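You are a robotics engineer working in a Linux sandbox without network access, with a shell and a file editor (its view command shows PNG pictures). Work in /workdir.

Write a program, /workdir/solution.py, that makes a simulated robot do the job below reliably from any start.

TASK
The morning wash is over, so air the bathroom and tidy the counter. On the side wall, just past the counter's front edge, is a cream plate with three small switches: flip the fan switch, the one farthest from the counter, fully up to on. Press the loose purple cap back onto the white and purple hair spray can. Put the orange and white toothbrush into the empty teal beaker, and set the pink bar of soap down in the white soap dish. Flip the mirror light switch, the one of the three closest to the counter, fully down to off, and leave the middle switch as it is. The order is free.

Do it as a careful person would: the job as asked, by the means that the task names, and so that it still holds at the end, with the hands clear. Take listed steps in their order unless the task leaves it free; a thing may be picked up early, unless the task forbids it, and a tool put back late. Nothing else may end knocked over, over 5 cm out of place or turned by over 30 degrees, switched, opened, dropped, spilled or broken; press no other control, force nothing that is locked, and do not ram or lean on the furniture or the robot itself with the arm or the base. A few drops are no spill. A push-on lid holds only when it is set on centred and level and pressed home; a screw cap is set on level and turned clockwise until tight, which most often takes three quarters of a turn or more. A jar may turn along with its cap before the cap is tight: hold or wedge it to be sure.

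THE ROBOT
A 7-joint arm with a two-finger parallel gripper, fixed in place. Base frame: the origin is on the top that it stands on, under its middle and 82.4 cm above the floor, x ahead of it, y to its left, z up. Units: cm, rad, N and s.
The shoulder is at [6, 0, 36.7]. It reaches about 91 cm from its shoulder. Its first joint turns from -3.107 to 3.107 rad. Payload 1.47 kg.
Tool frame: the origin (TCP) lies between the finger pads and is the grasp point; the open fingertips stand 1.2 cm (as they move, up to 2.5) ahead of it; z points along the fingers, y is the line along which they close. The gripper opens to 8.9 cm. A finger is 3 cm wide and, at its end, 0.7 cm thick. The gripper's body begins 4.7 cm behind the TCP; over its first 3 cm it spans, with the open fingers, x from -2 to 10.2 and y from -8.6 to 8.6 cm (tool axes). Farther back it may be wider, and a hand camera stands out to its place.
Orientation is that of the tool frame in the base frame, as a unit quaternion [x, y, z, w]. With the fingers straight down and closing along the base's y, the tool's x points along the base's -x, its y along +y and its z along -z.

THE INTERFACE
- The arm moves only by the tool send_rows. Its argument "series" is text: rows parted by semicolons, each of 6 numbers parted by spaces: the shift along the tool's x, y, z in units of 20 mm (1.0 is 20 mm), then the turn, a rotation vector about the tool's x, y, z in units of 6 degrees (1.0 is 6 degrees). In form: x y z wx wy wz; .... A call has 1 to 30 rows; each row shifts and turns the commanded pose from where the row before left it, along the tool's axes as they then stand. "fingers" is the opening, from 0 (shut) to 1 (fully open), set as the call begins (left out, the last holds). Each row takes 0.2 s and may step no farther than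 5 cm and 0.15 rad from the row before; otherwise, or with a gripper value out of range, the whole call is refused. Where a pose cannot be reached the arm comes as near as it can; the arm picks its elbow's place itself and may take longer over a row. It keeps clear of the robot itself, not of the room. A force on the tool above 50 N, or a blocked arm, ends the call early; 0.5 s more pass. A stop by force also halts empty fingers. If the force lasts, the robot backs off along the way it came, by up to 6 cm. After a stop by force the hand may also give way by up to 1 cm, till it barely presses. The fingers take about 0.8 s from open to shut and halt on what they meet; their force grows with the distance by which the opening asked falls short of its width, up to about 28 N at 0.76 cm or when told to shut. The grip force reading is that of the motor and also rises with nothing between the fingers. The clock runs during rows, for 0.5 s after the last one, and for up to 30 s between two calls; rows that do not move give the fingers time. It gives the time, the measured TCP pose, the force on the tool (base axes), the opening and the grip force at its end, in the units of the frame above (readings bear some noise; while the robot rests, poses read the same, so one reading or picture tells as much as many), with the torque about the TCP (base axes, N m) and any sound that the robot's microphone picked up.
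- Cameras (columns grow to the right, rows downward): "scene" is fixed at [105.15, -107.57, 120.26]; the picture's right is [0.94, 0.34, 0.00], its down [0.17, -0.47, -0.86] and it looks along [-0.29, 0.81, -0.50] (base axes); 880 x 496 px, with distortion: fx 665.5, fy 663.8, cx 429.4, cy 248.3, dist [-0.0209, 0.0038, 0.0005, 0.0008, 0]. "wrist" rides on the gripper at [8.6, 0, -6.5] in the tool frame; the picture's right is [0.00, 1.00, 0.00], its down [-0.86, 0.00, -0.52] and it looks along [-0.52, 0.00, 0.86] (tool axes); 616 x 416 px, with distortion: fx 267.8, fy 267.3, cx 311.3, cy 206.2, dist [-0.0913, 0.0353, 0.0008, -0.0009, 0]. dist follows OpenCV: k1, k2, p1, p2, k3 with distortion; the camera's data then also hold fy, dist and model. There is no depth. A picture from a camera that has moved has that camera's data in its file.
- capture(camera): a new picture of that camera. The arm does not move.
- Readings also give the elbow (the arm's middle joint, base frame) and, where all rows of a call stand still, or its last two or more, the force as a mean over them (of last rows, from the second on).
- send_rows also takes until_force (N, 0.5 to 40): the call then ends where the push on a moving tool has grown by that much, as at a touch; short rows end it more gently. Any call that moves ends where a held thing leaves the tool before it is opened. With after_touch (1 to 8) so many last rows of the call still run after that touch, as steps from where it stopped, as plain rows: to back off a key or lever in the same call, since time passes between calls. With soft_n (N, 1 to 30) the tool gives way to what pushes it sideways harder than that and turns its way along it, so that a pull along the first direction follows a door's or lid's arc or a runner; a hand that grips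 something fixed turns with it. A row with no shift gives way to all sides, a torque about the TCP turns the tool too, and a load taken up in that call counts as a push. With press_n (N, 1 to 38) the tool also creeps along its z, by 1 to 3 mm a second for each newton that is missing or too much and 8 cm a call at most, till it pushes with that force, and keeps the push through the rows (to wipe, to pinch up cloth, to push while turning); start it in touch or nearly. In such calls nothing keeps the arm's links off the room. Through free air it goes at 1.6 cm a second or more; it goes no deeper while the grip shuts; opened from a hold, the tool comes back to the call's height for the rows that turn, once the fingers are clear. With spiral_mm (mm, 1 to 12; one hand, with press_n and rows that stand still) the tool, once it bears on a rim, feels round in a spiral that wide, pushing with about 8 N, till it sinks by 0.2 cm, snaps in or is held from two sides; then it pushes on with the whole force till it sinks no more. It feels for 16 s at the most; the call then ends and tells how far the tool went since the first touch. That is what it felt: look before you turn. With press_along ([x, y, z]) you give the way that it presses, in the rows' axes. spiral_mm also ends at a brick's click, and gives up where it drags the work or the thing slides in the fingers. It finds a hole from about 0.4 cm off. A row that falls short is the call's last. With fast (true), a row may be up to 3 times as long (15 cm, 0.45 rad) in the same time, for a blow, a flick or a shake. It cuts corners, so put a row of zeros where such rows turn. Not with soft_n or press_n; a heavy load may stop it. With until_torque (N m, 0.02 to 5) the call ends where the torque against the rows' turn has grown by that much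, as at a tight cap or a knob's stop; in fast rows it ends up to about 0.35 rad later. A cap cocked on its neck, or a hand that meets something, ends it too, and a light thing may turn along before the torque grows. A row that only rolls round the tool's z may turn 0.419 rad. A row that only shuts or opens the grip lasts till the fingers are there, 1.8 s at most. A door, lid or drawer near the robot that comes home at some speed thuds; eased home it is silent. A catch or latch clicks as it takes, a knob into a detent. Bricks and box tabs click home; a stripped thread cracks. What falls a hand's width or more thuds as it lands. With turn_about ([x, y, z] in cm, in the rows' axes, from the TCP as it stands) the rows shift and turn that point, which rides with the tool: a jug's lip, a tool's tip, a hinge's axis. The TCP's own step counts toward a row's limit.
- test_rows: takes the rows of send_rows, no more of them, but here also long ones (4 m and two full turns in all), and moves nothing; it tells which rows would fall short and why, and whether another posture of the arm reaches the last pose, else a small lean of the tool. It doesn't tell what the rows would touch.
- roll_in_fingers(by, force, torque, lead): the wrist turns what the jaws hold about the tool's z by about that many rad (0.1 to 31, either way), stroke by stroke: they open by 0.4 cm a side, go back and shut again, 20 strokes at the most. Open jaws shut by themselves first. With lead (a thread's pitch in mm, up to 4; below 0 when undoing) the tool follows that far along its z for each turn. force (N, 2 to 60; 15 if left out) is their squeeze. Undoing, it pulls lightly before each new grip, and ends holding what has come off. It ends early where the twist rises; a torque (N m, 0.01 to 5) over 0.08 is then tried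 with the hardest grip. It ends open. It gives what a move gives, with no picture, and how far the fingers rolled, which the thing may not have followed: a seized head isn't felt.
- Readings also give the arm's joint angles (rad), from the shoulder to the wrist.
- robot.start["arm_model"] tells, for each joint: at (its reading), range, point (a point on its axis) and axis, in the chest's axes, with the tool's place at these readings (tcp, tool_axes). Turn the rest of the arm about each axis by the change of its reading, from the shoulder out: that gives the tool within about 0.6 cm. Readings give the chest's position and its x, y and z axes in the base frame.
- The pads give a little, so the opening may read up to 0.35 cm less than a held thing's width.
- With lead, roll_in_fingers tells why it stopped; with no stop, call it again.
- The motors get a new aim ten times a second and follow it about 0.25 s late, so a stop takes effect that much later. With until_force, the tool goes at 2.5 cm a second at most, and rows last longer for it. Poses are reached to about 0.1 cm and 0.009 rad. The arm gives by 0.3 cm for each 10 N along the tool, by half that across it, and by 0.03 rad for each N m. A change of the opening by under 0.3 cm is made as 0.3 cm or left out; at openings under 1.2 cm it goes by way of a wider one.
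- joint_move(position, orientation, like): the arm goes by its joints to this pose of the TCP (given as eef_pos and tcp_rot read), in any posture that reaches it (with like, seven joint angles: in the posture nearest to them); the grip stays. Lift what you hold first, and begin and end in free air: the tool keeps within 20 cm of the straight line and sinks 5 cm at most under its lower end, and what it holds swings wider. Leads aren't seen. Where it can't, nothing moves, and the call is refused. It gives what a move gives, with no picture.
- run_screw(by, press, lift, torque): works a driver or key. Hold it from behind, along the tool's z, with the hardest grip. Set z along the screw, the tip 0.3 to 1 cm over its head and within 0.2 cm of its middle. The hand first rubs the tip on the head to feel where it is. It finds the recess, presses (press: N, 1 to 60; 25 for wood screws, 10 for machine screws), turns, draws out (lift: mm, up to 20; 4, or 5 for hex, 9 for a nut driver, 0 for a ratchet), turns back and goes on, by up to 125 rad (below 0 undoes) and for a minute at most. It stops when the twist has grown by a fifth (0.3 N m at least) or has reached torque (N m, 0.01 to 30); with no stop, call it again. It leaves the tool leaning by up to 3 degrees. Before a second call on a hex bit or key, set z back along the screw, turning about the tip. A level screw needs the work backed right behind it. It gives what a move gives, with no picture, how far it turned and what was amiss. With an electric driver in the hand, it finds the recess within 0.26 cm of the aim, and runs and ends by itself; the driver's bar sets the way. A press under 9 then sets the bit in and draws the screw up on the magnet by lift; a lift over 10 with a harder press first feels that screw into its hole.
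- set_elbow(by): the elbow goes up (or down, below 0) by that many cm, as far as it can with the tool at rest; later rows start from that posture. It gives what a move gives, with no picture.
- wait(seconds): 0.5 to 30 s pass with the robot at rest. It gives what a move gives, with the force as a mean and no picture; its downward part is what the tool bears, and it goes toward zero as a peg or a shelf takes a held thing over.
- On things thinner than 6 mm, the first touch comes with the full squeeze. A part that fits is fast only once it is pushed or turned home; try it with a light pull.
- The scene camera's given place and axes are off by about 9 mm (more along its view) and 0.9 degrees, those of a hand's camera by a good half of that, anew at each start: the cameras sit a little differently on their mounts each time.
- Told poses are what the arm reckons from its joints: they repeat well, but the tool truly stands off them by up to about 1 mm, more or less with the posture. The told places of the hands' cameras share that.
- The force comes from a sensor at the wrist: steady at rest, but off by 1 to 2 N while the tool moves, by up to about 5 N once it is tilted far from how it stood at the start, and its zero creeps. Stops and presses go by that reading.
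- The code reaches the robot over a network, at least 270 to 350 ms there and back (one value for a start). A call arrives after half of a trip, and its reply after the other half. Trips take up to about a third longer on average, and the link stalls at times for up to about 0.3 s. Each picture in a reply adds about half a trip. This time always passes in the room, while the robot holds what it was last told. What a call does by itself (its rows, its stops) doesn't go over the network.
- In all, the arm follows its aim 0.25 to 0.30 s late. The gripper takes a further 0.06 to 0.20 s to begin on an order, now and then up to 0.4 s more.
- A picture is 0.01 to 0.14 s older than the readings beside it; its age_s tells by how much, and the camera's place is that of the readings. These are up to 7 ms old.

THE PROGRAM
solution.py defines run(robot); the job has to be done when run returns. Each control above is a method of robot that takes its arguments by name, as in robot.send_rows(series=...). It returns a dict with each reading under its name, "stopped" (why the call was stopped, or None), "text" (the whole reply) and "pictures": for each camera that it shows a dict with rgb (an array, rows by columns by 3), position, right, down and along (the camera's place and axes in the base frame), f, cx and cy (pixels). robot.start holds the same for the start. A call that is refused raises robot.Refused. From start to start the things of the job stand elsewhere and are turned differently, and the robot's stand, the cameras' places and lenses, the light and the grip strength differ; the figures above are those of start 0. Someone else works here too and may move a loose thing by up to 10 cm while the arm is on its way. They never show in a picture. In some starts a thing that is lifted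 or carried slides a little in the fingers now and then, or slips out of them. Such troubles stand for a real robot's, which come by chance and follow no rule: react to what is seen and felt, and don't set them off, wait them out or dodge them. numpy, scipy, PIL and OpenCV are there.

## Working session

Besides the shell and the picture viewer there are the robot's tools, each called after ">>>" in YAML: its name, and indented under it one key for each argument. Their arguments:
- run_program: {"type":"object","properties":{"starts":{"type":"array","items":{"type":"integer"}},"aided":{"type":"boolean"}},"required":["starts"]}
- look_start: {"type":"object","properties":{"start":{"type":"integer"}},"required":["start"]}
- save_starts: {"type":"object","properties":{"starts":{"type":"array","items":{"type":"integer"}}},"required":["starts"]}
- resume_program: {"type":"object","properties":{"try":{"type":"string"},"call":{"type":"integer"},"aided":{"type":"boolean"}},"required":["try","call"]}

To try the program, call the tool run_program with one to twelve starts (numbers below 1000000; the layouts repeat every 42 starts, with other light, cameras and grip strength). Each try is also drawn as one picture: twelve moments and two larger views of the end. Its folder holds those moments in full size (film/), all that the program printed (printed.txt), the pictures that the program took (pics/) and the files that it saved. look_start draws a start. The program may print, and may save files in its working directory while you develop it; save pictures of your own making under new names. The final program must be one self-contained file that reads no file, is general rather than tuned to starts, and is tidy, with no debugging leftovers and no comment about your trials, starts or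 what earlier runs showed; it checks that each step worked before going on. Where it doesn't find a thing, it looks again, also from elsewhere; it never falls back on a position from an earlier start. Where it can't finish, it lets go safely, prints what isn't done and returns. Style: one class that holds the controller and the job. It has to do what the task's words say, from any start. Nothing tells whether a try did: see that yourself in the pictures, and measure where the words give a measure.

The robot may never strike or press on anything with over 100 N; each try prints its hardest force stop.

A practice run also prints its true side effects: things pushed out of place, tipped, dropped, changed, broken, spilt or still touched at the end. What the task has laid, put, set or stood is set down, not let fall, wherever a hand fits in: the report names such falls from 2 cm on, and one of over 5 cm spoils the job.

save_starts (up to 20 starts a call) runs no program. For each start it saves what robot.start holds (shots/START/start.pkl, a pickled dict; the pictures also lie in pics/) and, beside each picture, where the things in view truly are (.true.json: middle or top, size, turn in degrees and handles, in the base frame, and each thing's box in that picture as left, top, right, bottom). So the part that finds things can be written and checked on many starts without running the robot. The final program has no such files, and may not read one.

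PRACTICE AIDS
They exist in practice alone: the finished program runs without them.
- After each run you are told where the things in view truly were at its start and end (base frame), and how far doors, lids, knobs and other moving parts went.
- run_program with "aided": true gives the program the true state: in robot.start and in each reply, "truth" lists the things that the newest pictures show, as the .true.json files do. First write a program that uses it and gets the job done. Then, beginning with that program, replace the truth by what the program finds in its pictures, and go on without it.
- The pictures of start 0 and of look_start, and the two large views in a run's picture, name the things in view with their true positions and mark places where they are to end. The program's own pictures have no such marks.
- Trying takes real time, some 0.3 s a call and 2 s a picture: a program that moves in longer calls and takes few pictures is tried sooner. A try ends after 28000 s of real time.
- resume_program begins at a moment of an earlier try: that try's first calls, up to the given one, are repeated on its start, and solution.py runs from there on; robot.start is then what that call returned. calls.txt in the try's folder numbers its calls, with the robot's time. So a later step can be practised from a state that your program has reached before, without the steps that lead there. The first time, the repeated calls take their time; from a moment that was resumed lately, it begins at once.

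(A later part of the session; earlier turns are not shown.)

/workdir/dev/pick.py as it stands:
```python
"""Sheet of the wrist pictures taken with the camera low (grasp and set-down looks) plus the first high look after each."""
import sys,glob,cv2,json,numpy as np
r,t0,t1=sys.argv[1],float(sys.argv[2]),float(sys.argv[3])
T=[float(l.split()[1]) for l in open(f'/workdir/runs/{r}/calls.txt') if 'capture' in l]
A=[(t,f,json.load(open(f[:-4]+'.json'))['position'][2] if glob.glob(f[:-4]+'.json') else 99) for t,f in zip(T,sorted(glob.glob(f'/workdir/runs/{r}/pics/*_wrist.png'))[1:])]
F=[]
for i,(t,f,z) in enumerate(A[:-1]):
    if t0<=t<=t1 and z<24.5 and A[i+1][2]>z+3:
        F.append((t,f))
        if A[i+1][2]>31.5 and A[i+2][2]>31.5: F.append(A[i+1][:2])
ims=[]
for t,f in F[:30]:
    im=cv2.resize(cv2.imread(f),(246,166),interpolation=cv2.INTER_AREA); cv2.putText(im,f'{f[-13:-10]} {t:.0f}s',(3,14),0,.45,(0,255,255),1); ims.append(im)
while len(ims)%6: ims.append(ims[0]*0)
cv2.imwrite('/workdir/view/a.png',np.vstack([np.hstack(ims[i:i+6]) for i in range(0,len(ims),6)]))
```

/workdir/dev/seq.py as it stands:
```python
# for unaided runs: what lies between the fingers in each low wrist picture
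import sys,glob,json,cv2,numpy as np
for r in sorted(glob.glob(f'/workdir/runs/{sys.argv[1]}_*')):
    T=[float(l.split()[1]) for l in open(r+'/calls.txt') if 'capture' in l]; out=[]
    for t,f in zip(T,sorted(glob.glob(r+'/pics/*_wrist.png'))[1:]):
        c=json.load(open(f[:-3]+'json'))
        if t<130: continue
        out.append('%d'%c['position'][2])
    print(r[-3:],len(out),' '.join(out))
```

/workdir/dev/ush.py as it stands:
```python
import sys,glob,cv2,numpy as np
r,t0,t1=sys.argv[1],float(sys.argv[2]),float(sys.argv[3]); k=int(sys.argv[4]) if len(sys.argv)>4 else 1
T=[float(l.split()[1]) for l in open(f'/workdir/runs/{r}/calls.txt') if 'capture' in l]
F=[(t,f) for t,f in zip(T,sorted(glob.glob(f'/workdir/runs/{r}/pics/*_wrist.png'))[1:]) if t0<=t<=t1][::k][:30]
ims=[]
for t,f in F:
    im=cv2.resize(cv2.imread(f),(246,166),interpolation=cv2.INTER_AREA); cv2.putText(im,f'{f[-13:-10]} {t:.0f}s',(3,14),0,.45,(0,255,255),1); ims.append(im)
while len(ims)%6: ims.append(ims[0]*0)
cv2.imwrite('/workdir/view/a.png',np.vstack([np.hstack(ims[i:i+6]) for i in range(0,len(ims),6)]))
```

>>> run_program:
  starts: [294,295,296,297,298,299,300,301,302,303,304,305]

```text
start 294: the program ran to its end; ended at 423 s after 229 calls; force stops 0; side effects: none; picture: runs/081_start294/film.png
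truly, at the start (base frame, cm): fan switch middle [92.0, 40.2, 32.0], turned to -26.0 degrees (shut -26.0, open 26.0); hair spray can middle [55.7, 42.7, 7.7], turned -50.0 degrees; toothbrush middle [41.1, 31.0, 0.8], turned 63.0 degrees; tooth beaker middle [65.1, 61.3, 5.0], turned -33.0 degrees; bar of soap middle [20.3, 23.1, 1.5], turned 139.0 degrees; soap dish middle [32.5, 38.2, 1.2], turned 45.0 degrees; mirror light switch middle [85.5, 46.7, 33.2], turned to 26.0 degrees (shut -26.0, open 26.0)
truly, at the end (base frame, cm): fan switch middle [92.0, 40.2, 33.2], turned to 26.0 degrees (shut -26.0, open 26.0); hair spray can middle [55.8, 42.8, 7.7], turned -50.0 degrees; toothbrush middle [67.3, 61.8, 9.5], turned 25.0 degrees; tooth beaker middle [65.1, 61.2, 5.0], turned -32.0 degrees; bar of soap middle [32.7, 38.2, 2.4], turned -134.0 degrees; soap dish middle [32.6, 38.2, 1.2], turned 45.0 degrees; mirror light switch middle [85.5, 46.7, 32.0], turned to -26.0 degrees (shut -26.0, open 26.0); lid middle [55.8, 42.8, 14.4], turned 26.0 degrees; hair dryer plug middle [50.9, 79.2, 19.6], turned -45.0 degrees; ceiling light switch middle [88.7, 43.4, 33.2], turned to 26.0 degrees (shut -26.0, open 26.0); hair dryer cord middle [31.5, 71.8, 1.8]; hairbrush middle [24.0, 44.6, 2.0], turned 49.0 degrees; top right drawer middle [44.6, 55.8, -15.2], slid to 0.0 (shut 0.0, open 42.0); toothbrush charger plug middle [36.8, 93.3, 19.6], turned -45.0 degrees
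truly, parts that move: fan switch turns from -26 (shut) to 26 (open) degrees: -26 at the start, -26 to 26 on the way, 26 at the end; mirror light switch turns from -26 (shut) to 26 (open) degrees: 26 at the start, -26 to 26 on the way, -26 at the end; ceiling light switch turns from -26 (shut) to 26 (open) degrees: 26 at the start, 26 to 26 on the way, 26 at the end; hair dryer switch slides from 0 (shut) to 30 (open) mm: -0 at the start, -0 to -0 on the way, -0 at the end; top right drawer slides from 0 (shut) to 420 (open) mm: 0 at the start, 0 to 0 on the way, 0 at the end
The job is done.

start 295: the program ran to its end; ended at 914 s after 505 calls; force stops 0; side effects: none; picture: runs/081_start295/film.png
truly, at the start (base frame, cm): fan switch middle [93.4, -36.6, 32.0], turned to -26.0 degrees (shut -26.0, open 26.0); hair spray can middle [86.5, -6.4, 7.7], turned -20.0 degrees; toothbrush middle [64.5, -4.3, 0.8], turned -88.0 degrees; tooth beaker middle [70.9, 4.4, 5.0], turned 1.0 degrees; bar of soap middle [45.7, -1.9, 1.5], turned 77.0 degrees; soap dish middle [30.0, -2.7, 1.2], turned 23.0 degrees; mirror light switch middle [93.4, -27.4, 33.2], turned to 26.0 degrees (shut -26.0, open 26.0)
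truly, at the end (base frame, cm): fan switch middle [93.4, -36.6, 33.2], turned to 25.4 degrees (shut -26.0, open 26.0); hair spray can middle [86.5, -6.5, 7.7], turned -20.0 degrees; toothbrush middle [72.5, 4.7, 9.0], turned 3.0 degrees; tooth beaker middle [70.7, 4.6, 5.0], turned 1.0 degrees; bar of soap middle [30.1, -2.7, 2.4], turned -156.0 degrees; soap dish middle [30.0, -2.7, 1.2], turned 23.0 degrees; mirror light switch middle [93.4, -27.4, 32.0], turned to -26.0 degrees (shut -26.0, open 26.0); lid middle [86.5, -6.5, 14.4], turned 47.0 degrees; hairbrush middle [48.5, 14.6, 2.0], turned 4.0 degrees; hair dryer plug middle [92.0, 20.0, 19.6], turned -90.0 degrees; hair dryer cord middle [73.0, 28.5, 1.8]; hair dryer middle [47.6, 31.6, 2.6], turned -54.0 degrees; top right drawer middle [70.9, 7.9, -15.2], slid to 0.0 (shut 0.0, open 42.0); dryer nozzle middle [38.5, 23.7, 2.8], turned -54.0 degrees; hair dryer switch middle [48.8, 34.6, 2.3], slid to -0.0 (shut 0.0, open 3.0); toothbrush charger plug middle [92.0, 40.0, 19.6], turned -90.0 degrees
truly, parts that move: fan switch turns from -26 (shut) to 26 (open) degrees: -26 at the start, -26 to 26 on the way, 25.4 at the end; mirror light switch turns from -26 (shut) to 26 (open) degrees: 26 at the start, -26 to 26 on the way, -26 at the end; hair dryer switch slides from 0 (shut) to 30 (open) mm: -0 at the start, -0 to -0 on the way, -0 at the end; ceiling light switch turns from -26 (shut) to 26 (open) degrees: 26 at the start, 26 to 26 on the way, 26 at the end; top right drawer slides from 0 (shut) to 420 (open) mm: 0 at the start, 0 to 0 on the way, 0 at the end; right cupboard door turns from 0 (shut) to 105 (open) degrees: 0 at the start, 0 to 0 on the way, 0 at the end; middle right drawer slides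 from 0 (shut) to 420 (open) mm: 0 at the start, 0 to 0 on the way, 0 at the end
The job is done.

start 296: the program ran to its end; ended at 427 s after 239 calls; force stops 0; side effects: none; picture: runs/081_start296/film.png
truly, at the start (base frame, cm): fan switch middle [93.4, -36.6, 32.0], turned to -26.0 degrees (shut -26.0, open 26.0); hair spray can middle [86.1, -4.0, 7.7], turned 35.0 degrees; toothbrush middle [72.1, -10.9, 0.8], turned 26.0 degrees; tooth beaker middle [56.5, -9.8, 5.0], turned -147.0 degrees; bar of soap middle [29.2, -0.1, 1.5], turned -131.0 degrees; soap dish middle [45.0, -3.6, 1.2], turned 87.0 degrees
truly, at the end (base frame, cm): hair spray can middle [86.0, -4.1, 7.7], turned 35.0 degrees; toothbrush middle [56.1, -8.0, 9.0], turned 101.0 degrees; tooth beaker middle [56.5, -9.8, 5.0], turned -147.0 degrees; bar of soap middle [45.2, -3.6, 2.4], turned -92.0 degrees; soap dish middle [45.0, -3.6, 1.2], turned 87.0 degrees; mirror light switch middle [93.4, -27.4, 32.0], turned to -25.9 degrees (shut -26.0, open 26.0); hairbrush middle [48.5, 14.6, 2.0], turned 4.0 degrees; lid middle [86.0, -4.1, 14.4], turned -11.0 degrees; dryer nozzle middle [38.5, 23.7, 2.8], turned -54.0 degrees; hair dryer middle [47.6, 31.6, 2.6], turned -54.0 degrees
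truly, parts that move: fan switch turns from -26 (shut) to 26 (open) degrees: -26 at the start, -26 to 26 on the way, 25.8 at the end; hair dryer switch slides from 0 (shut) to 30 (open) mm: -0 at the start, -0 to -0 on the way, -0 at the end; mirror light switch turns from -26 (shut) to 26 (open) degrees: 26 at the start, -25.9 to 26 on the way, -25.9 at the end; ceiling light switch turns from -26 (shut) to 26 (open) degrees: 26 at the start, 26 to 26 on the way, 26 at the end; top right drawer slides from 0 (shut) to 420 (open) mm: 0 at the start, 0 to 0 on the way, 0 at the end; right cupboard door turns from 0 (shut) to 105 (open) degrees: 0 at the start, 0 to 0 on the way, 0 at the end; middle right drawer slides from 0 (shut) to 420 (open) mm: 0 at the start, 0 to 0 on the way, 0 at the end
The job is done.

start 297: the program ran to its end; ended at 430 s after 244 calls; force stops 0; side effects: none; picture: runs/081_start297/film.png
truly, at the start (base frame, cm): fan switch middle [88.4, 36.6, 32.0], turned to -26.0 degrees (shut -26.0, open 26.0); hair spray can middle [59.0, 55.4, 7.7], turned -173.0 degrees; toothbrush middle [50.4, 39.9, 0.8], turned 137.0 degrees; tooth beaker middle [38.9, 50.2, 5.0], turned 45.0 degrees; bar of soap middle [19.6, 21.0, 1.5], turned -55.0 degrees; soap dish middle [29.0, 34.6, 1.2], turned 45.0 degrees; mirror light switch middle [81.9, 43.1, 33.2], turned to 26.0 degrees (shut -26.0, open 26.0); refill cap middle [-6.0, 48.4, 18.9], turned 39.0 degrees
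truly, at the end (base frame, cm): fan switch middle [88.4, 36.6, 33.2], turned to 26.0 degrees (shut -26.0, open 26.0); hair spray can middle [58.9, 55.0, 7.7], turned -173.0 degrees; toothbrush middle [37.3, 51.2, 9.0], turned 140.0 degrees; tooth beaker middle [38.9, 50.2, 5.0], turned 45.0 degrees; bar of soap middle [28.8, 34.5, 2.4], turned 45.0 degrees; soap dish middle [29.0, 34.6, 1.2], turned 45.0 degrees; mirror light switch middle [81.9, 43.1, 32.0], turned to -26.0 degrees (shut -26.0, open 26.0); hairbrush middle [20.4, 41.1, 2.0], turned 49.0 degrees; lid middle [58.9, 55.0, 14.4], turned 46.0 degrees; hair dryer middle [7.8, 52.5, 2.6], turned -9.0 degrees; hair dryer cord middle [28.0, 68.3, 1.8]; hair dryer plug middle [47.4, 75.6, 19.6], turned -45.0 degrees; dryer nozzle middle [6.9, 40.4, 2.8], turned -9.0 degrees; hair dryer switch middle [6.5, 55.5, 2.3], slid to -0.0 (shut 0.0, open 3.0); top right drawer middle [41.0, 52.2, -15.2], slid to 0.0 (shut 0.0, open 42.0); refill cap middle [-6.0, 48.4, 18.9], turned 39.0 degrees
truly, parts that move: fan switch turns from -26 (shut) to 26 (open) degrees: -26 at the start, -26 to 26 on the way, 26 at the end; mirror light switch turns from -26 (shut) to 26 (open) degrees: 26 at the start, -26 to 26 on the way, -26 at the end; ceiling light switch turns from -26 (shut) to 26 (open) degrees: 26 at the start, 26 to 26 on the way, 26 at the end; hair dryer switch slides from 0 (shut) to 30 (open) mm: -0 at the start, -0 to -0 on the way, -0 at the end; top right drawer slides from 0 (shut) to 420 (open) mm: 0 at the start, 0 to 0 on the way, 0 at the end; middle right drawer slides from 0 (shut) to 420 (open) mm: 0 at the start, 0 to 0 on the way, 0 at the end
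The job is done.

start 298: the program ran to its end; ended at 442 s after 247 calls; force stops 0; side effects: none; picture: runs/081_start298/film.png
truly, at the start (base frame, cm): fan switch middle [88.4, -36.6, 32.0], turned to -26.0 degrees (shut -26.0, open 26.0); hair spray can middle [82.3, 3.8, 7.7], turned 59.0 degrees; toothbrush middle [50.4, -7.1, 0.8], turned 165.0 degrees; tooth beaker middle [70.8, -7.5, 5.0], turned 128.0 degrees; bar of soap middle [22.7, 7.4, 1.5], turned 86.0 degrees; soap dish middle [34.7, -5.4, 1.2], turned 85.0 degrees; mirror light switch middle [88.4, -27.4, 33.2], turned to 26.0 degrees (shut -26.0, open 26.0)
truly, at the end (base frame, cm): fan switch middle [88.4, -36.6, 33.2], turned to 26.0 degrees (shut -26.0, open 26.0); hair spray can middle [82.5, 3.7, 7.7], turned 59.0 degrees; toothbrush middle [71.5, -5.8, 9.0], turned 79.0 degrees; tooth beaker middle [70.8, -7.5, 5.0], turned 127.0 degrees; bar of soap middle [34.5, -5.5, 2.4], turned -95.0 degrees; soap dish middle [34.6, -5.4, 1.2], turned 85.0 degrees; mirror light switch middle [88.4, -27.4, 32.0], turned to -26.0 degrees (shut -26.0, open 26.0); lid middle [82.5, 3.7, 14.4], turned 20.0 degrees; ceiling light switch middle [88.4, -32.0, 33.2], turned to 26.0 degrees (shut -26.0, open 26.0); hairbrush middle [43.5, 14.6, 2.0], turned 4.0 degrees; hair dryer cord middle [68.0, 28.5, 1.8]; top right drawer middle [66.0, 7.9, -15.2], slid to 0.0 (shut 0.0, open 42.0); hair dryer middle [42.6, 31.6, 2.6], turned -54.0 degrees
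truly, parts that move: fan switch turns from -26 (shut) to 26 (open) degrees: -26 at the start, -26 to 26 on the way, 26 at the end; mirror light switch turns from -26 (shut) to 26 (open) degrees: 26 at the start, -26 to 26 on the way, -26 at the end; hair dryer switch slides from 0 (shut) to 30 (open) mm: -0 at the start, -0 to -0 on the way, -0 at the end; ceiling light switch turns from -26 (shut) to 26 (open) degrees: 26 at the start, 26 to 26 on the way, 26 at the end; top right drawer slides from 0 (shut) to 420 (open) mm: 0 at the start, 0 to 0 on the way, 0 at the end; right cupboard door turns from 0 (shut) to 105 (open) degrees: 0 at the start, 0 to 0 on the way, 0 at the end; middle right drawer slides from 0 (shut) to 420 (open) mm: 0 at the start, 0 to 0 on the way, 0 at the end
The job is done.

start 299: the program ran to its end; ended at 497 s after 284 calls; force stops 0; side effects: none; picture: runs/081_start299/film.png
truly, at the start (base frame, cm): fan switch middle [88.4, 29.6, 32.0], turned to -26.0 degrees (shut -26.0, open 26.0); hair spray can middle [55.9, 40.2, 7.7], turned 28.0 degrees; toothbrush middle [46.4, 26.4, 0.8], turned -174.0 degrees; tooth beaker middle [40.1, 45.0, 5.0], turned -166.0 degrees; bar of soap middle [24.3, 4.1, 1.5], turned -39.0 degrees; soap dish middle [29.0, 27.6, 1.2], turned 45.0 degrees; mirror light switch middle [81.9, 36.1, 33.2], turned to 26.0 degrees (shut -26.0, open 26.0)
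truly, at the end (base frame, cm): fan switch middle [88.4, 29.6, 33.2], turned to 26.0 degrees (shut -26.0, open 26.0); hair spray can middle [55.8, 40.1, 7.7], turned 28.0 degrees; toothbrush middle [38.7, 46.2, 9.0], turned 139.0 degrees; tooth beaker middle [40.1, 45.0, 5.0], turned -166.0 degrees; bar of soap middle [29.0, 27.7, 2.4], turned 45.0 degrees; soap dish middle [29.0, 27.6, 1.2], turned 45.0 degrees; mirror light switch middle [81.9, 36.1, 32.0], turned to -26.0 degrees (shut -26.0, open 26.0); lid middle [55.8, 40.1, 14.4], turned 5.0 degrees; hair dryer plug middle [47.4, 68.6, 19.6], turned -45.0 degrees; hair dryer cord middle [27.9, 61.2, 1.8]; hairbrush middle [20.4, 34.0, 2.0], turned 49.0 degrees; hair dryer middle [7.8, 45.4, 2.6], turned -9.0 degrees; toothbrush charger plug middle [33.2, 82.7, 19.6], turned -45.0 degrees; hair dryer switch middle [6.5, 48.4, 2.3], slid to -0.0 (shut 0.0, open 3.0); top right drawer middle [41.0, 45.2, -15.2], slid to 0.0 (shut 0.0, open 42.0); toothbrush charger cord middle [26.4, 79.9, 7.4]
truly, parts that move: fan switch turns from -26 (shut) to 26 (open) degrees: -26 at the start, -26 to 26 on the way, 26 at the end; mirror light switch turns from -26 (shut) to 26 (open) degrees: 26 at the start, -26 to 26 on the way, -26 at the end; hair dryer switch slides from 0 (shut) to 30 (open) mm: -0 at the start, -0 to -0 on the way, -0 at the end; ceiling light switch turns from -26 (shut) to 26 (open) degrees: 26 at the start, 26 to 26 on the way, 26 at the end; top right drawer slides from 0 (shut) to 420 (open) mm: 0 at the start, 0 to 0 on the way, 0 at the end; right cupboard door turns from 0 (shut) to 105 (open) degrees: 0 at the start, 0 to 0 on the way, 0 at the end; left cupboard door turns from 0 (shut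) to 105 (open) degrees: 0 at the start, 0 to 0 on the way, 0 at the end; middle right drawer slides from 0 (shut) to 420 (open) mm: 0 at the start, 0 to 0 on the way, 0 at the end
The job is done.

start 300: the program ran to its end; ended at 520 s after 282 calls; force stops 0; side effects: none; picture: runs/081_start300/film.png
truly, at the start (base frame, cm): fan switch middle [81.3, 29.6, 32.0], turned to -26.0 degrees (shut -26.0, open 26.0); hair spray can middle [42.4, 60.5, 7.7], turned 134.0 degrees; toothbrush middle [29.2, 24.5, 0.8], turned -139.0 degrees; tooth beaker middle [41.4, 36.6, 5.0], turned -156.0 degrees; bar of soap middle [45.5, 26.3, 1.5], turned 40.0 degrees; soap dish middle [21.9, 27.6, 1.2], turned 45.0 degrees; mirror light switch middle [74.8, 36.1, 33.2], turned to 26.0 degrees (shut -26.0, open 26.0)
truly, at the end (base frame, cm): fan switch middle [81.3, 29.6, 33.2], turned to 26.0 degrees (shut -26.0, open 26.0); hair spray can middle [42.4, 60.2, 7.7], turned 134.0 degrees; toothbrush middle [39.8, 37.3, 9.0], turned 160.0 degrees; tooth beaker middle [41.5, 36.6, 5.0], turned -156.0 degrees; bar of soap middle [22.1, 27.9, 2.4], turned -134.0 degrees; soap dish middle [21.9, 27.6, 1.2], turned 45.0 degrees; mirror light switch middle [74.8, 36.1, 32.0], turned to -26.0 degrees (shut -26.0, open 26.0); lid middle [42.4, 60.2, 14.4], turned 95.0 degrees; hairbrush middle [13.4, 34.0, 2.0], turned 49.0 degrees; hair dryer plug middle [40.3, 68.6, 19.6], turned -45.0 degrees; hair dryer middle [0.7, 45.4, 2.6], turned -9.0 degrees; hair dryer cord middle [20.9, 61.2, 1.8]; top right drawer middle [34.0, 45.2, -15.2], slid to 0.0 (shut 0.0, open 42.0); ceiling light switch middle [78.1, 32.8, 33.2], turned to 26.0 degrees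 (shut -26.0, open 26.0); dryer nozzle middle [-0.2, 33.4, 2.8], turned -9.0 degrees
truly, parts that move: fan switch turns from -26 (shut) to 26 (open) degrees: -26 at the start, -26 to 26 on the way, 26 at the end; mirror light switch turns from -26 (shut) to 26 (open) degrees: 26 at the start, -26 to 26 on the way, -26 at the end; ceiling light switch turns from -26 (shut) to 26 (open) degrees: 26 at the start, 26 to 26 on the way, 26 at the end; top right drawer slides from 0 (shut) to 420 (open) mm: 0 at the start, 0 to 0 on the way, 0 at the end; middle right drawer slides from 0 (shut) to 420 (open) mm: 0 at the start, 0 to 0 on the way, 0 at the end; hair dryer switch slides from 0 (shut) to 30 (open) mm: -0 at the start, -0 to -0 on the way, -0 at the end
The job is done.

start 301: the program ran to its end; ended at 560 s after 301 calls; force stops 0; side effects: none; picture: runs/081_start301/film.png
truly, at the start (base frame, cm): fan switch middle [92.0, 40.2, 32.0], turned to -26.0 degrees (shut -26.0, open 26.0); hair spray can middle [61.2, 53.0, 7.7], turned 5.0 degrees; toothbrush middle [51.6, 40.3, 0.8], turned 45.0 degrees; tooth beaker middle [47.1, 49.3, 5.0], turned 116.0 degrees; bar of soap middle [40.9, 22.2, 1.5], turned -118.0 degrees; soap dish middle [19.7, 20.6, 1.2], turned 158.0 degrees; mirror light switch middle [85.5, 46.7, 33.2], turned to 26.0 degrees (shut -26.0, open 26.0)
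truly, at the end (base frame, cm): fan switch middle [92.0, 40.2, 33.2], turned to 26.0 degrees (shut -26.0, open 26.0); hair spray can middle [61.3, 53.0, 7.7], turned 6.0 degrees; toothbrush middle [47.9, 51.0, 9.0], turned 59.0 degrees; tooth beaker middle [47.1, 49.3, 5.0], turned 116.0 degrees; bar of soap middle [19.4, 20.7, 2.4], turned 158.0 degrees; soap dish middle [19.7, 20.6, 1.2], turned 158.0 degrees; mirror light switch middle [85.5, 46.7, 32.0], turned to -26.0 degrees (shut -26.0, open 26.0); lid middle [61.3, 53.0, 14.4], turned 56.0 degrees; hairbrush middle [24.0, 44.6, 2.0], turned 49.0 degrees; hair dryer plug middle [50.9, 79.2, 19.6], turned -45.0 degrees; hair dryer middle [11.3, 56.0, 2.6], turned -9.0 degrees; hair dryer cord middle [31.5, 71.8, 1.8]; dryer nozzle middle [10.4, 44.0, 2.8], turned -9.0 degrees; top right drawer middle [44.6, 55.8, -15.2], slid to 0.0 (shut 0.0, open 42.0); hair dryer switch middle [10.1, 59.0, 2.3], slid to -0.0 (shut 0.0, open 3.0)
truly, parts that move: fan switch turns from -26 (shut) to 26 (open) degrees: -26 at the start, -26 to 26 on the way, 26 at the end; mirror light switch turns from -26 (shut) to 26 (open) degrees: 26 at the start, -26 to 26 on the way, -26 at the end; hair dryer switch slides from 0 (shut) to 30 (open) mm: -0 at the start, -0 to -0 on the way, -0 at the end; ceiling light switch turns from -26 (shut) to 26 (open) degrees: 26 at the start, 26 to 26 on the way, 26 at the end; top right drawer slides from 0 (shut) to 420 (open) mm: 0 at the start, 0 to 0 on the way, 0 at the end; right cupboard door turns from 0 (shut) to 105 (open) degrees: 0 at the start, 0 to 0 on the way, 0 at the end; middle right drawer slides from 0 (shut) to 420 (open) mm: 0 at the start, 0 to 0 on the way, 0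 at the end
The job is done.

start 302: the program ran to its end; ended at 400 s after 229 calls; force stops 0; side effects: none; picture: runs/081_start302/film.png
truly, at the start (base frame, cm): fan switch middle [83.4, -36.6, 32.0], turned to -26.0 degrees (shut -26.0, open 26.0); hair spray can middle [77.7, 0.5, 7.7], turned 30.0 degrees; toothbrush middle [51.6, -10.9, 0.8], turned 4.0 degrees; tooth beaker middle [54.2, 0.7, 5.0], turned -116.0 degrees; bar of soap middle [20.4, 5.7, 1.5], turned 13.0 degrees; soap dish middle [27.3, -10.4, 1.2], turned -124.0 degrees; mirror light switch middle [83.4, -27.4, 33.2], turned to 26.0 degrees (shut -26.0, open 26.0)
truly, at the end (base frame, cm): fan switch middle [83.4, -36.6, 33.2], turned to 26.0 degrees (shut -26.0, open 26.0); hair spray can middle [77.8, 0.4, 7.7], turned 30.0 degrees; toothbrush middle [56.0, 0.7, 9.0], turned 1.0 degrees; tooth beaker middle [54.2, 0.7, 5.0], turned -116.0 degrees; bar of soap middle [27.2, -10.3, 2.4], turned 56.0 degrees; soap dish middle [27.3, -10.4, 1.2], turned -124.0 degrees; mirror light switch middle [83.4, -27.4, 32.0], turned to -26.0 degrees (shut -26.0, open 26.0); hairbrush middle [38.5, 14.6, 2.0], turned 4.0 degrees; lid middle [77.8, 0.4, 14.4], turned -11.0 degrees; hair dryer middle [37.6, 31.6, 2.6], turned -54.0 degrees; hair dryer cord middle [63.0, 28.5, 1.8]; dryer nozzle middle [28.5, 23.7, 2.8], turned -54.0 degrees; hair dryer plug middle [82.0, 20.0, 19.6], turned -90.0 degrees; top right drawer middle [60.9, 7.9, -15.2], slid to 0.0 (shut 0.0, open 42.0); hair dryer switch middle [38.8, 34.6, 2.3], slid to -0.0 (shut 0.0, open 3.0)
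truly, parts that move: fan switch turns from -26 (shut) to 26 (open) degrees: -26 at the start, -26 to 26 on the way, 26 at the end; mirror light switch turns from -26 (shut) to 26 (open) degrees: 26 at the start, -26 to 26 on the way, -26 at the end; hair dryer switch slides from 0 (shut) to 30 (open) mm: -0 at the start, -0 to -0 on the way, -0 at the end; ceiling light switch turns from -26 (shut) to 26 (open) degrees: 26 at the start, 26 to 26 on the way, 26 at the end; top right drawer slides from 0 (shut) to 420 (open) mm: 0 at the start, 0 to 0 on the way, 0 at the end; right cupboard door turns from 0 (shut) to 105 (open) degrees: 0 at the start, 0 to 0 on the way, 0 at the end; middle right drawer slides from 0 (shut) to 420 (open) mm: 0 at the start, 0 to 0 on the way, 0 at the end
The job is done.

start 303: the program ran to its end; ended at 517 s after 284 calls; force stops 0; side effects: none; picture: runs/081_start303/film.png
truly, at the start (base frame, cm): fan switch middle [88.4, -36.6, 32.0], turned to -26.0 degrees (shut -26.0, open 26.0); hair spray can middle [82.5, -12.9, 7.7], turned -174.0 degrees; toothbrush middle [68.3, -7.5, 0.8], turned -174.0 degrees; tooth beaker middle [61.6, -0.3, 5.0], turned 174.0 degrees; bar of soap middle [23.7, 2.1, 1.5], turned -84.0 degrees; soap dish middle [49.5, 3.7, 1.2], turned -179.0 degrees; mirror light switch middle [88.4, -27.4, 33.2], turned to 26.0 degrees (shut -26.0, open 26.0)
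truly, at the end (base frame, cm): fan switch middle [88.4, -36.6, 33.2], turned to 26.0 degrees (shut -26.0, open 26.0); hair spray can middle [82.4, -12.6, 7.7], turned -174.0 degrees; toothbrush middle [63.5, -0.5, 9.0], turned -7.0 degrees; tooth beaker middle [61.6, -0.3, 5.0], turned 174.0 degrees; bar of soap middle [49.3, 3.7, 2.4], turned -179.0 degrees; soap dish middle [49.5, 3.7, 1.2], turned -179.0 degrees; mirror light switch middle [88.4, -27.4, 32.0], turned to -26.0 degrees (shut -26.0, open 26.0); hairbrush middle [43.5, 14.6, 2.0], turned 4.0 degrees; lid middle [82.4, -12.6, 14.4], turned -61.0 degrees; hair dryer middle [42.6, 31.6, 2.6], turned -54.0 degrees; hair dryer plug middle [87.0, 20.0, 19.6], turned -90.0 degrees; hair dryer cord middle [68.0, 28.5, 1.8]; dryer nozzle middle [33.5, 23.7, 2.8], turned -54.0 degrees; top right drawer middle [66.0, 7.9, -15.2], slid to 0.0 (shut 0.0, open 42.0); hair dryer switch middle [43.8, 34.6, 2.3], slid to -0.0 (shut 0.0, open 3.0)
truly, parts that move: fan switch turns from -26 (shut) to 26 (open) degrees: -26 at the start, -26 to 26 on the way, 26 at the end; mirror light switch turns from -26 (shut) to 26 (open) degrees: 26 at the start, -26 to 26 on the way, -26 at the end; hair dryer switch slides from 0 (shut) to 30 (open) mm: -0 at the start, -0 to -0 on the way, -0 at the end; ceiling light switch turns from -26 (shut) to 26 (open) degrees: 26 at the start, 26 to 26 on the way, 26 at the end; top right drawer slides from 0 (shut) to 420 (open) mm: 0 at the start, 0 to 0 on the way, 0 at the end; right cupboard door turns from 0 (shut) to 105 (open) degrees: 0 at the start, 0 to 0 on the way, 0 at the end; middle right drawer slides from 0 (shut) to 420 (open) mm: 0 at the start, 0 to 0 on the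 way, 0 at the end
The job is done.

start 304: the program ran to its end; ended at 507 s after 280 calls; force stops 0; side effects: none; picture: runs/081_start304/film.png
truly, at the start (base frame, cm): fan switch middle [84.9, 26.0, 32.0], turned to -26.0 degrees (shut -26.0, open 26.0); hair spray can middle [49.0, 55.8, 7.7], turned -49.0 degrees; toothbrush middle [59.7, 37.0, 0.8], turned -145.0 degrees; tooth beaker middle [35.9, 41.4, 5.0], turned 77.0 degrees; bar of soap middle [19.7, -2.9, 1.5], turned 104.0 degrees; soap dish middle [39.5, 20.4, 1.2], turned -60.0 degrees; mirror light switch middle [78.4, 32.5, 33.2], turned to 26.0 degrees (shut -26.0, open 26.0)
truly, at the end (base frame, cm): fan switch middle [84.9, 26.0, 33.2], turned to 26.0 degrees (shut -26.0, open 26.0); hair spray can middle [48.9, 55.7, 7.7], turned -49.0 degrees; toothbrush middle [34.0, 41.3, 9.0], turned -175.0 degrees; tooth beaker middle [35.9, 41.4, 5.0], turned 77.0 degrees; bar of soap middle [39.8, 20.6, 2.4], turned -61.0 degrees; soap dish middle [39.6, 20.5, 1.2], turned -60.0 degrees; mirror light switch middle [78.4, 32.5, 32.0], turned to -26.0 degrees (shut -26.0, open 26.0); hairbrush middle [16.9, 30.5, 2.0], turned 49.0 degrees; lid middle [48.9, 55.7, 14.4], turned -46.0 degrees; hair dryer middle [4.2, 41.9, 2.6], turned -9.0 degrees; hair dryer cord middle [24.4, 57.7, 1.8]; hair dryer plug middle [43.8, 65.0, 19.6], turned -45.0 degrees; dryer nozzle middle [3.4, 29.8, 2.8], turned -9.0 degrees; hair dryer switch middle [3.0, 44.9, 2.3], slid to -0.0 (shut 0.0, open 3.0); top right drawer middle [37.5, 41.6, -15.2], slid to 0.0 (shut 0.0, open 42.0); refill cap middle [-9.5, 37.8, 18.9], turned 39.0 degrees
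truly, parts that move: fan switch turns from -26 (shut) to 26 (open) degrees: -26 at the start, -26 to 26 on the way, 26 at the end; mirror light switch turns from -26 (shut) to 26 (open) degrees: 26 at the start, -26 to 26 on the way, -26 at the end; hair dryer switch slides from 0 (shut) to 30 (open) mm: -0 at the start, -0 to -0 on the way, -0 at the end; ceiling light switch turns from -26 (shut) to 26 (open) degrees: 26 at the start, 26 to 26 on the way, 26 at the end; right cupboard door turns from 0 (shut) to 105 (open) degrees: 0 at the start, 0 to 0 on the way, 0 at the end; left cupboard door turns from 0 (shut) to 105 (open) degrees: 0 at the start, 0 to 0 on the way, 0 at the end; top right drawer slides from 0 (shut) to 420 (open) mm: 0 at the start, 0 to 0 on the way, 0 at the end; middle right drawer slides from 0 (shut) to 420 (open) mm: 0 at the start, 0 to 0 on the way, 0 at the end
The job is done.

start 305: the program ran to its end; ended at 559 s after 292 calls; force stops 0; side effects: none; picture: runs/081_start305/film.png
truly, at the start (base frame, cm): fan switch middle [92.0, 40.2, 32.0], turned to -26.0 degrees (shut -26.0, open 26.0); hair spray can middle [58.9, 59.3, 7.7], turned 108.0 degrees; toothbrush middle [49.8, 35.2, 0.8], turned 92.0 degrees; tooth beaker middle [54.7, 49.1, 5.0], turned 57.0 degrees; bar of soap middle [16.1, 19.4, 1.5], turned -37.0 degrees; soap dish middle [29.1, 24.9, 1.2], turned -58.0 degrees; mirror light switch middle [85.5, 46.7, 33.2], turned to 26.0 degrees (shut -26.0, open 26.0)
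truly, at the end (base frame, cm): fan switch middle [92.0, 40.2, 33.2], turned to 25.8 degrees (shut -26.0, open 26.0); hair spray can middle [58.9, 58.9, 7.7], turned 108.0 degrees; toothbrush middle [55.7, 50.7, 9.0], turned 58.0 degrees; tooth beaker middle [54.7, 49.1, 5.0], turned 57.0 degrees; bar of soap middle [29.1, 24.8, 2.4], turned 122.0 degrees; soap dish middle [29.1, 24.9, 1.2], turned -58.0 degrees; mirror light switch middle [85.5, 46.7, 32.0], turned to -26.0 degrees (shut -26.0, open 26.0); lid middle [58.9, 58.9, 14.4], turned 76.0 degrees; hair dryer plug middle [50.9, 79.2, 19.6], turned -45.0 degrees; hairbrush middle [24.0, 44.6, 2.0], turned 49.0 degrees; ceiling light switch middle [88.7, 43.4, 33.2], turned to 26.0 degrees (shut -26.0, open 26.0); hair dryer cord middle [31.5, 71.8, 1.8]; top right drawer middle [44.6, 55.8, -15.2], slid to 0.0 (shut 0.0, open 42.0); hair dryer middle [11.3, 56.0, 2.6], turned -9.0 degrees
truly, parts that move: fan switch turns from -26 (shut) to 26 (open) degrees: -26 at the start, -26 to 26 on the way, 25.8 at the end; mirror light switch turns from -26 (shut) to 26 (open) degrees: 26 at the start, -26 to 26 on the way, -26 at the end; ceiling light switch turns from -26 (shut) to 26 (open) degrees: 26 at the start, 26 to 26 on the way, 26 at the end; shampoo bottle flip lid turns from 0 (shut) to 150 (open) degrees: -0 at the start, -0 to -0 on the way, -0 at the end; right cupboard door turns from 0 (shut) to 105 (open) degrees: 0 at the start, 0 to 0 on the way, 0 at the end; left cupboard door turns from 0 (shut) to 105 (open) degrees: 0 at the start, 0 to 0 on the way, 0 at the end; top right drawer slides from 0 (shut) to 420 (open) mm: 0 at the start, 0 to 0 on the way, 0 at the end; middle right drawer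 slides from 0 (shut) to 420 (open) mm: 0 at the start, 0 to 0 on the way, 0 at the end
The job is done.
```

```bash
cd /workdir && python3 dev/seq.py 081; python3 dev/pick.py 081_start295 130 920
```

```text
294 22 39 23 13 8 24 14 9 33 32 22 17 32 29 29 33 25 15 10 44 37 25 33
295 72 39 24 14 9 25 15 10 32 31 21 16 31 21 33 33 33 32 33 33 33 32 23 17 32 33 33 33 33 33 33 30 20 15 30 20 33 33 33 33 32 33 33 23 13 8 32 22 33 33 33 33 33 33 33 32 23 17 32 30 30 33 25 15 10 33 25 15 10 44 37 25 33
296 22 39 25 15 10 26 16 11 32 32 22 17 32 30 30 32 27 17 12 26 18 7 32
297 22 39 32 22 17 33 23 18 33 32 22 17 32 30 30 33 28 18 13 26 18 7 33
298 22 39 23 13 8 24 14 9 33 32 22 17 32 30 30 33 31 20 15 29 22 10 33
299 30 39 23 13 8 33 23 13 8 24 14 9 33 28 18 13 28 26 26 33 31 20 16 33 31 21 15 29 22 11 33
300 28 39 23 13 8 24 14 9 33 33 23 17 33 30 30 33 31 21 16 31 21 33 28 18 13 25 18 6 33
301 29 39 39 24 14 9 25 15 10 33 32 22 17 32 29 29 33 28 18 13 27 18 33 25 15 10 44 36 25 33
302 22 39 24 14 9 25 15 10 33 33 23 18 33 31 31 33 23 13 8 45 37 26 33
303 28 39 32 22 17 33 23 18 33 32 22 17 32 30 30 33 28 18 13 28 17 33 25 15 10 44 37 25 33
304 26 39 21 11 6 33 32 22 17 33 23 18 33 33 23 18 33 31 31 33 31 21 16 32 24 13 33
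305 27 40 39 25 15 10 33 24 14 9 25 15 10 33 33 23 18 33 31 31 33 27 18 13 25 18 7 33
```

View /workdir/view/a.png

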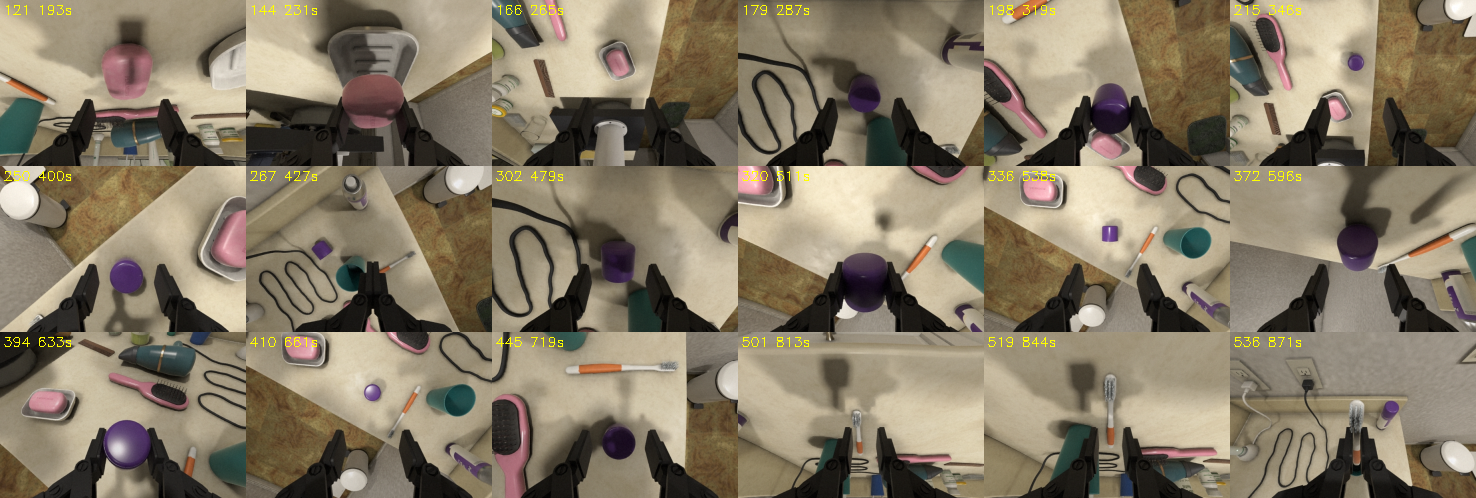

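```bash
cd /workdir && cat > dev/extra.py <<'E'
import sys,glob,cv2,json,numpy as np
rows=[]
for r,idx in (('079_start291',(3,4)),('079_start292',(3,4)),('081_start299',(3,4)),('081_start299',(21,22)),('081_start304',(3,4)),('081_start305',(4,5)),('081_start295',(62,63)),('079_start290',(17,19))):
    T=[float(l.split()[1]) for l in open(f'/workdir/runs/{r}/calls.txt') if 'capture' in l]
    A=[(t,f) for t,f in zip(T,sorted(glob.glob(f'/workdir/runs/{r}/pics/*_wrist.png'))[1:]) if t>=130]
    for i in idx:
        t,f=A[i]
        im=cv2.resize(cv2.imread(f),(308,208),interpolation=cv2.INTER_AREA); cv2.putText(im,f'{r[-3:]} {t:.0f}s',(3,14),0,.5,(0,255,255),1); rows.append(im)
cv2.imwrite('/workdir/view/a.png',np.vstack([np.hstack(rows[i:i+4]) for i in range(0,len(rows),4)]))
E
python3 dev/extra.py
```

```text
(no output)
```

View /workdir/view/a.png

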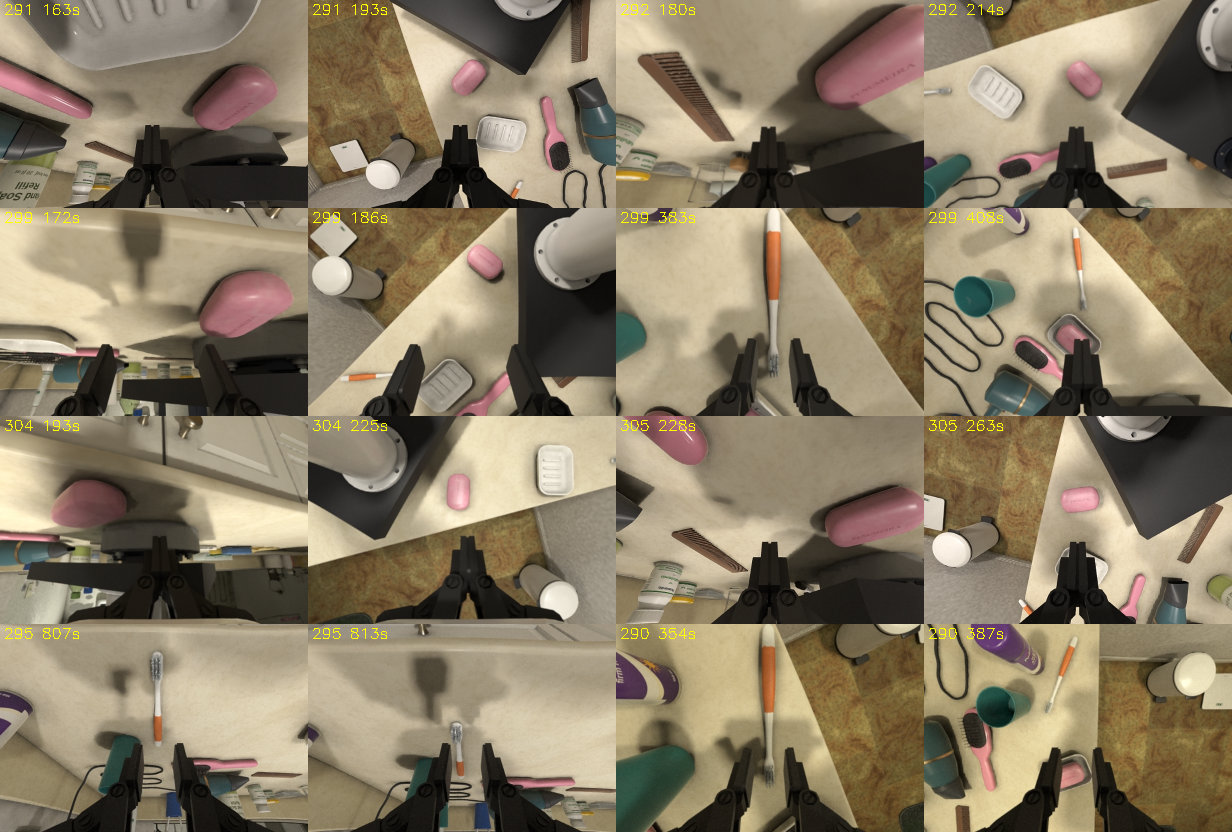

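```bash
cd /workdir && python3 dev/ush.py 079_start290 335 470 && cp view/a.png view/b.png && python3 dev/ush.py 081_start295 795 850 && python3 -c "
import cv2,numpy as np
cv2.imwrite('view/a.png',np.vstack([cv2.imread('view/b.png'),cv2.imread('view/a.png')]))"; awk '$2>350 && $2<395 {printf "%s:%s:%s  ", $1,$2,$4}' runs/079_start290/calls.txt; echo; awk '$2>810 && $2<835 {printf "%s:%s:%s  ", $1,$2,$4}' runs/081_start295/calls.txt
```

```text
191:352.0:send_rows  192:353.3:wait  193:353.6:capture  194:356.1:send_rows  195:357.4:wait  196:360.4:send_rows  197:361.7:wait  198:363.2:send_rows  199:364.5:wait  200:365.9:send_rows  201:367.2:wait  202:369.4:send_rows  203:370.7:wait  204:373.8:send_rows  205:375.1:wait  206:376.4:send_rows  207:377.7:wait  208:379.6:joint_move  209:381.4:joint_move  210:382.7:wait  211:383.0:capture  212:385.6:joint_move  213:386.8:wait  214:387.1:capture  215:389.8:send_rows  216:391.1:wait  217:392.9:joint_move  218:394.2:wait  219:394.5:capture  
446:810.9:send_rows  447:812.2:wait  448:812.6:capture  449:815.0:send_rows  450:816.3:wait  451:818.9:send_rows  452:820.2:wait  453:822.2:joint_move  454:823.5:wait  455:823.9:capture  456:825.8:send_rows  457:827.2:wait  458:829.2:joint_move  459:830.5:wait  460:830.9:capture  
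```

View /workdir/view/a.png

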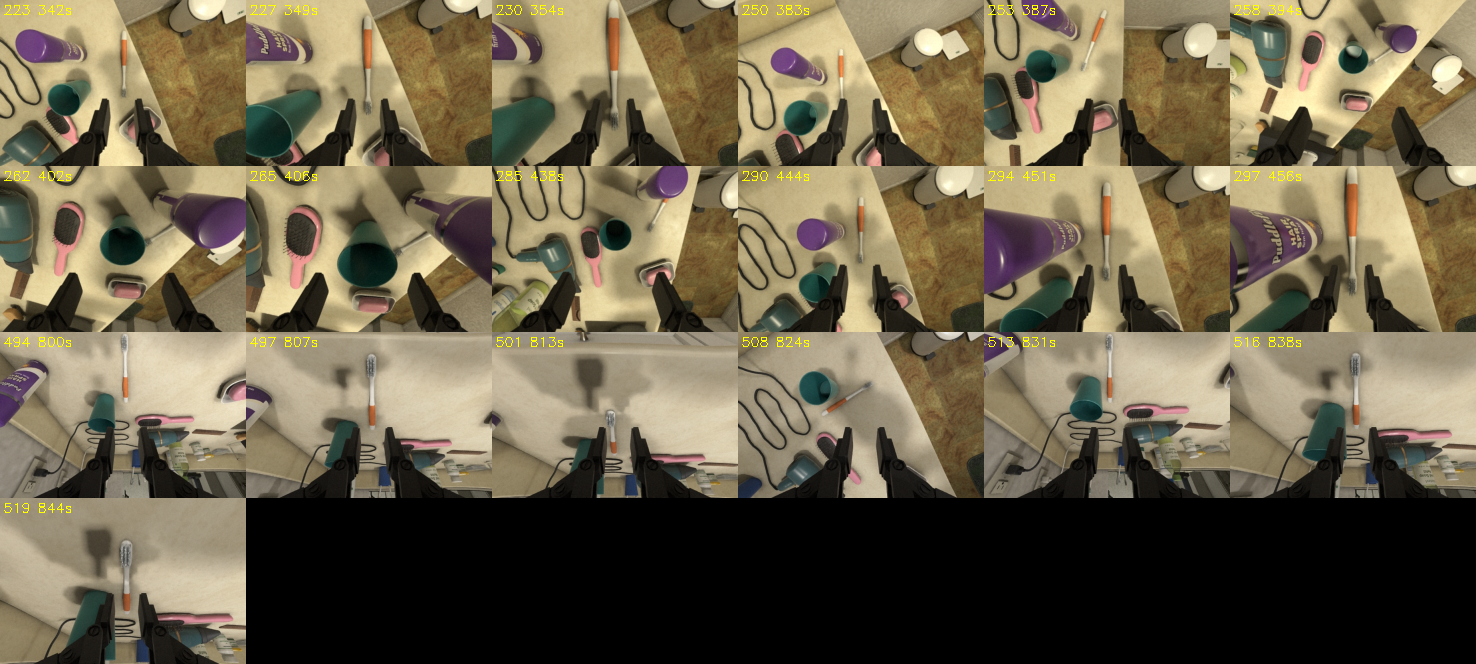

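```bash
cd /workdir && cmp solution.py old/solution_079.py && cmp solution.py runs/081_start305/solution.py && echo "identical to the tested file"; grep -nE "open\(|print\(|imwrite|imread|pickle|truth|TODO|debug|time\.sleep" solution.py; grep -nE "^class |^import |^from " solution.py
```

```text
identical to the tested file
1549:        print("\n".join(report) or "The job is done.")
7:import contextlib
8:import itertools
9:from types import SimpleNamespace
11:import cv2
12:import numpy as np
13:from scipy.optimize import least_squares
14:from scipy.spatial.transform import Rotation
85:class Setback(Exception):
89:class Refusal(Setback):
479:class BathroomJob:
```

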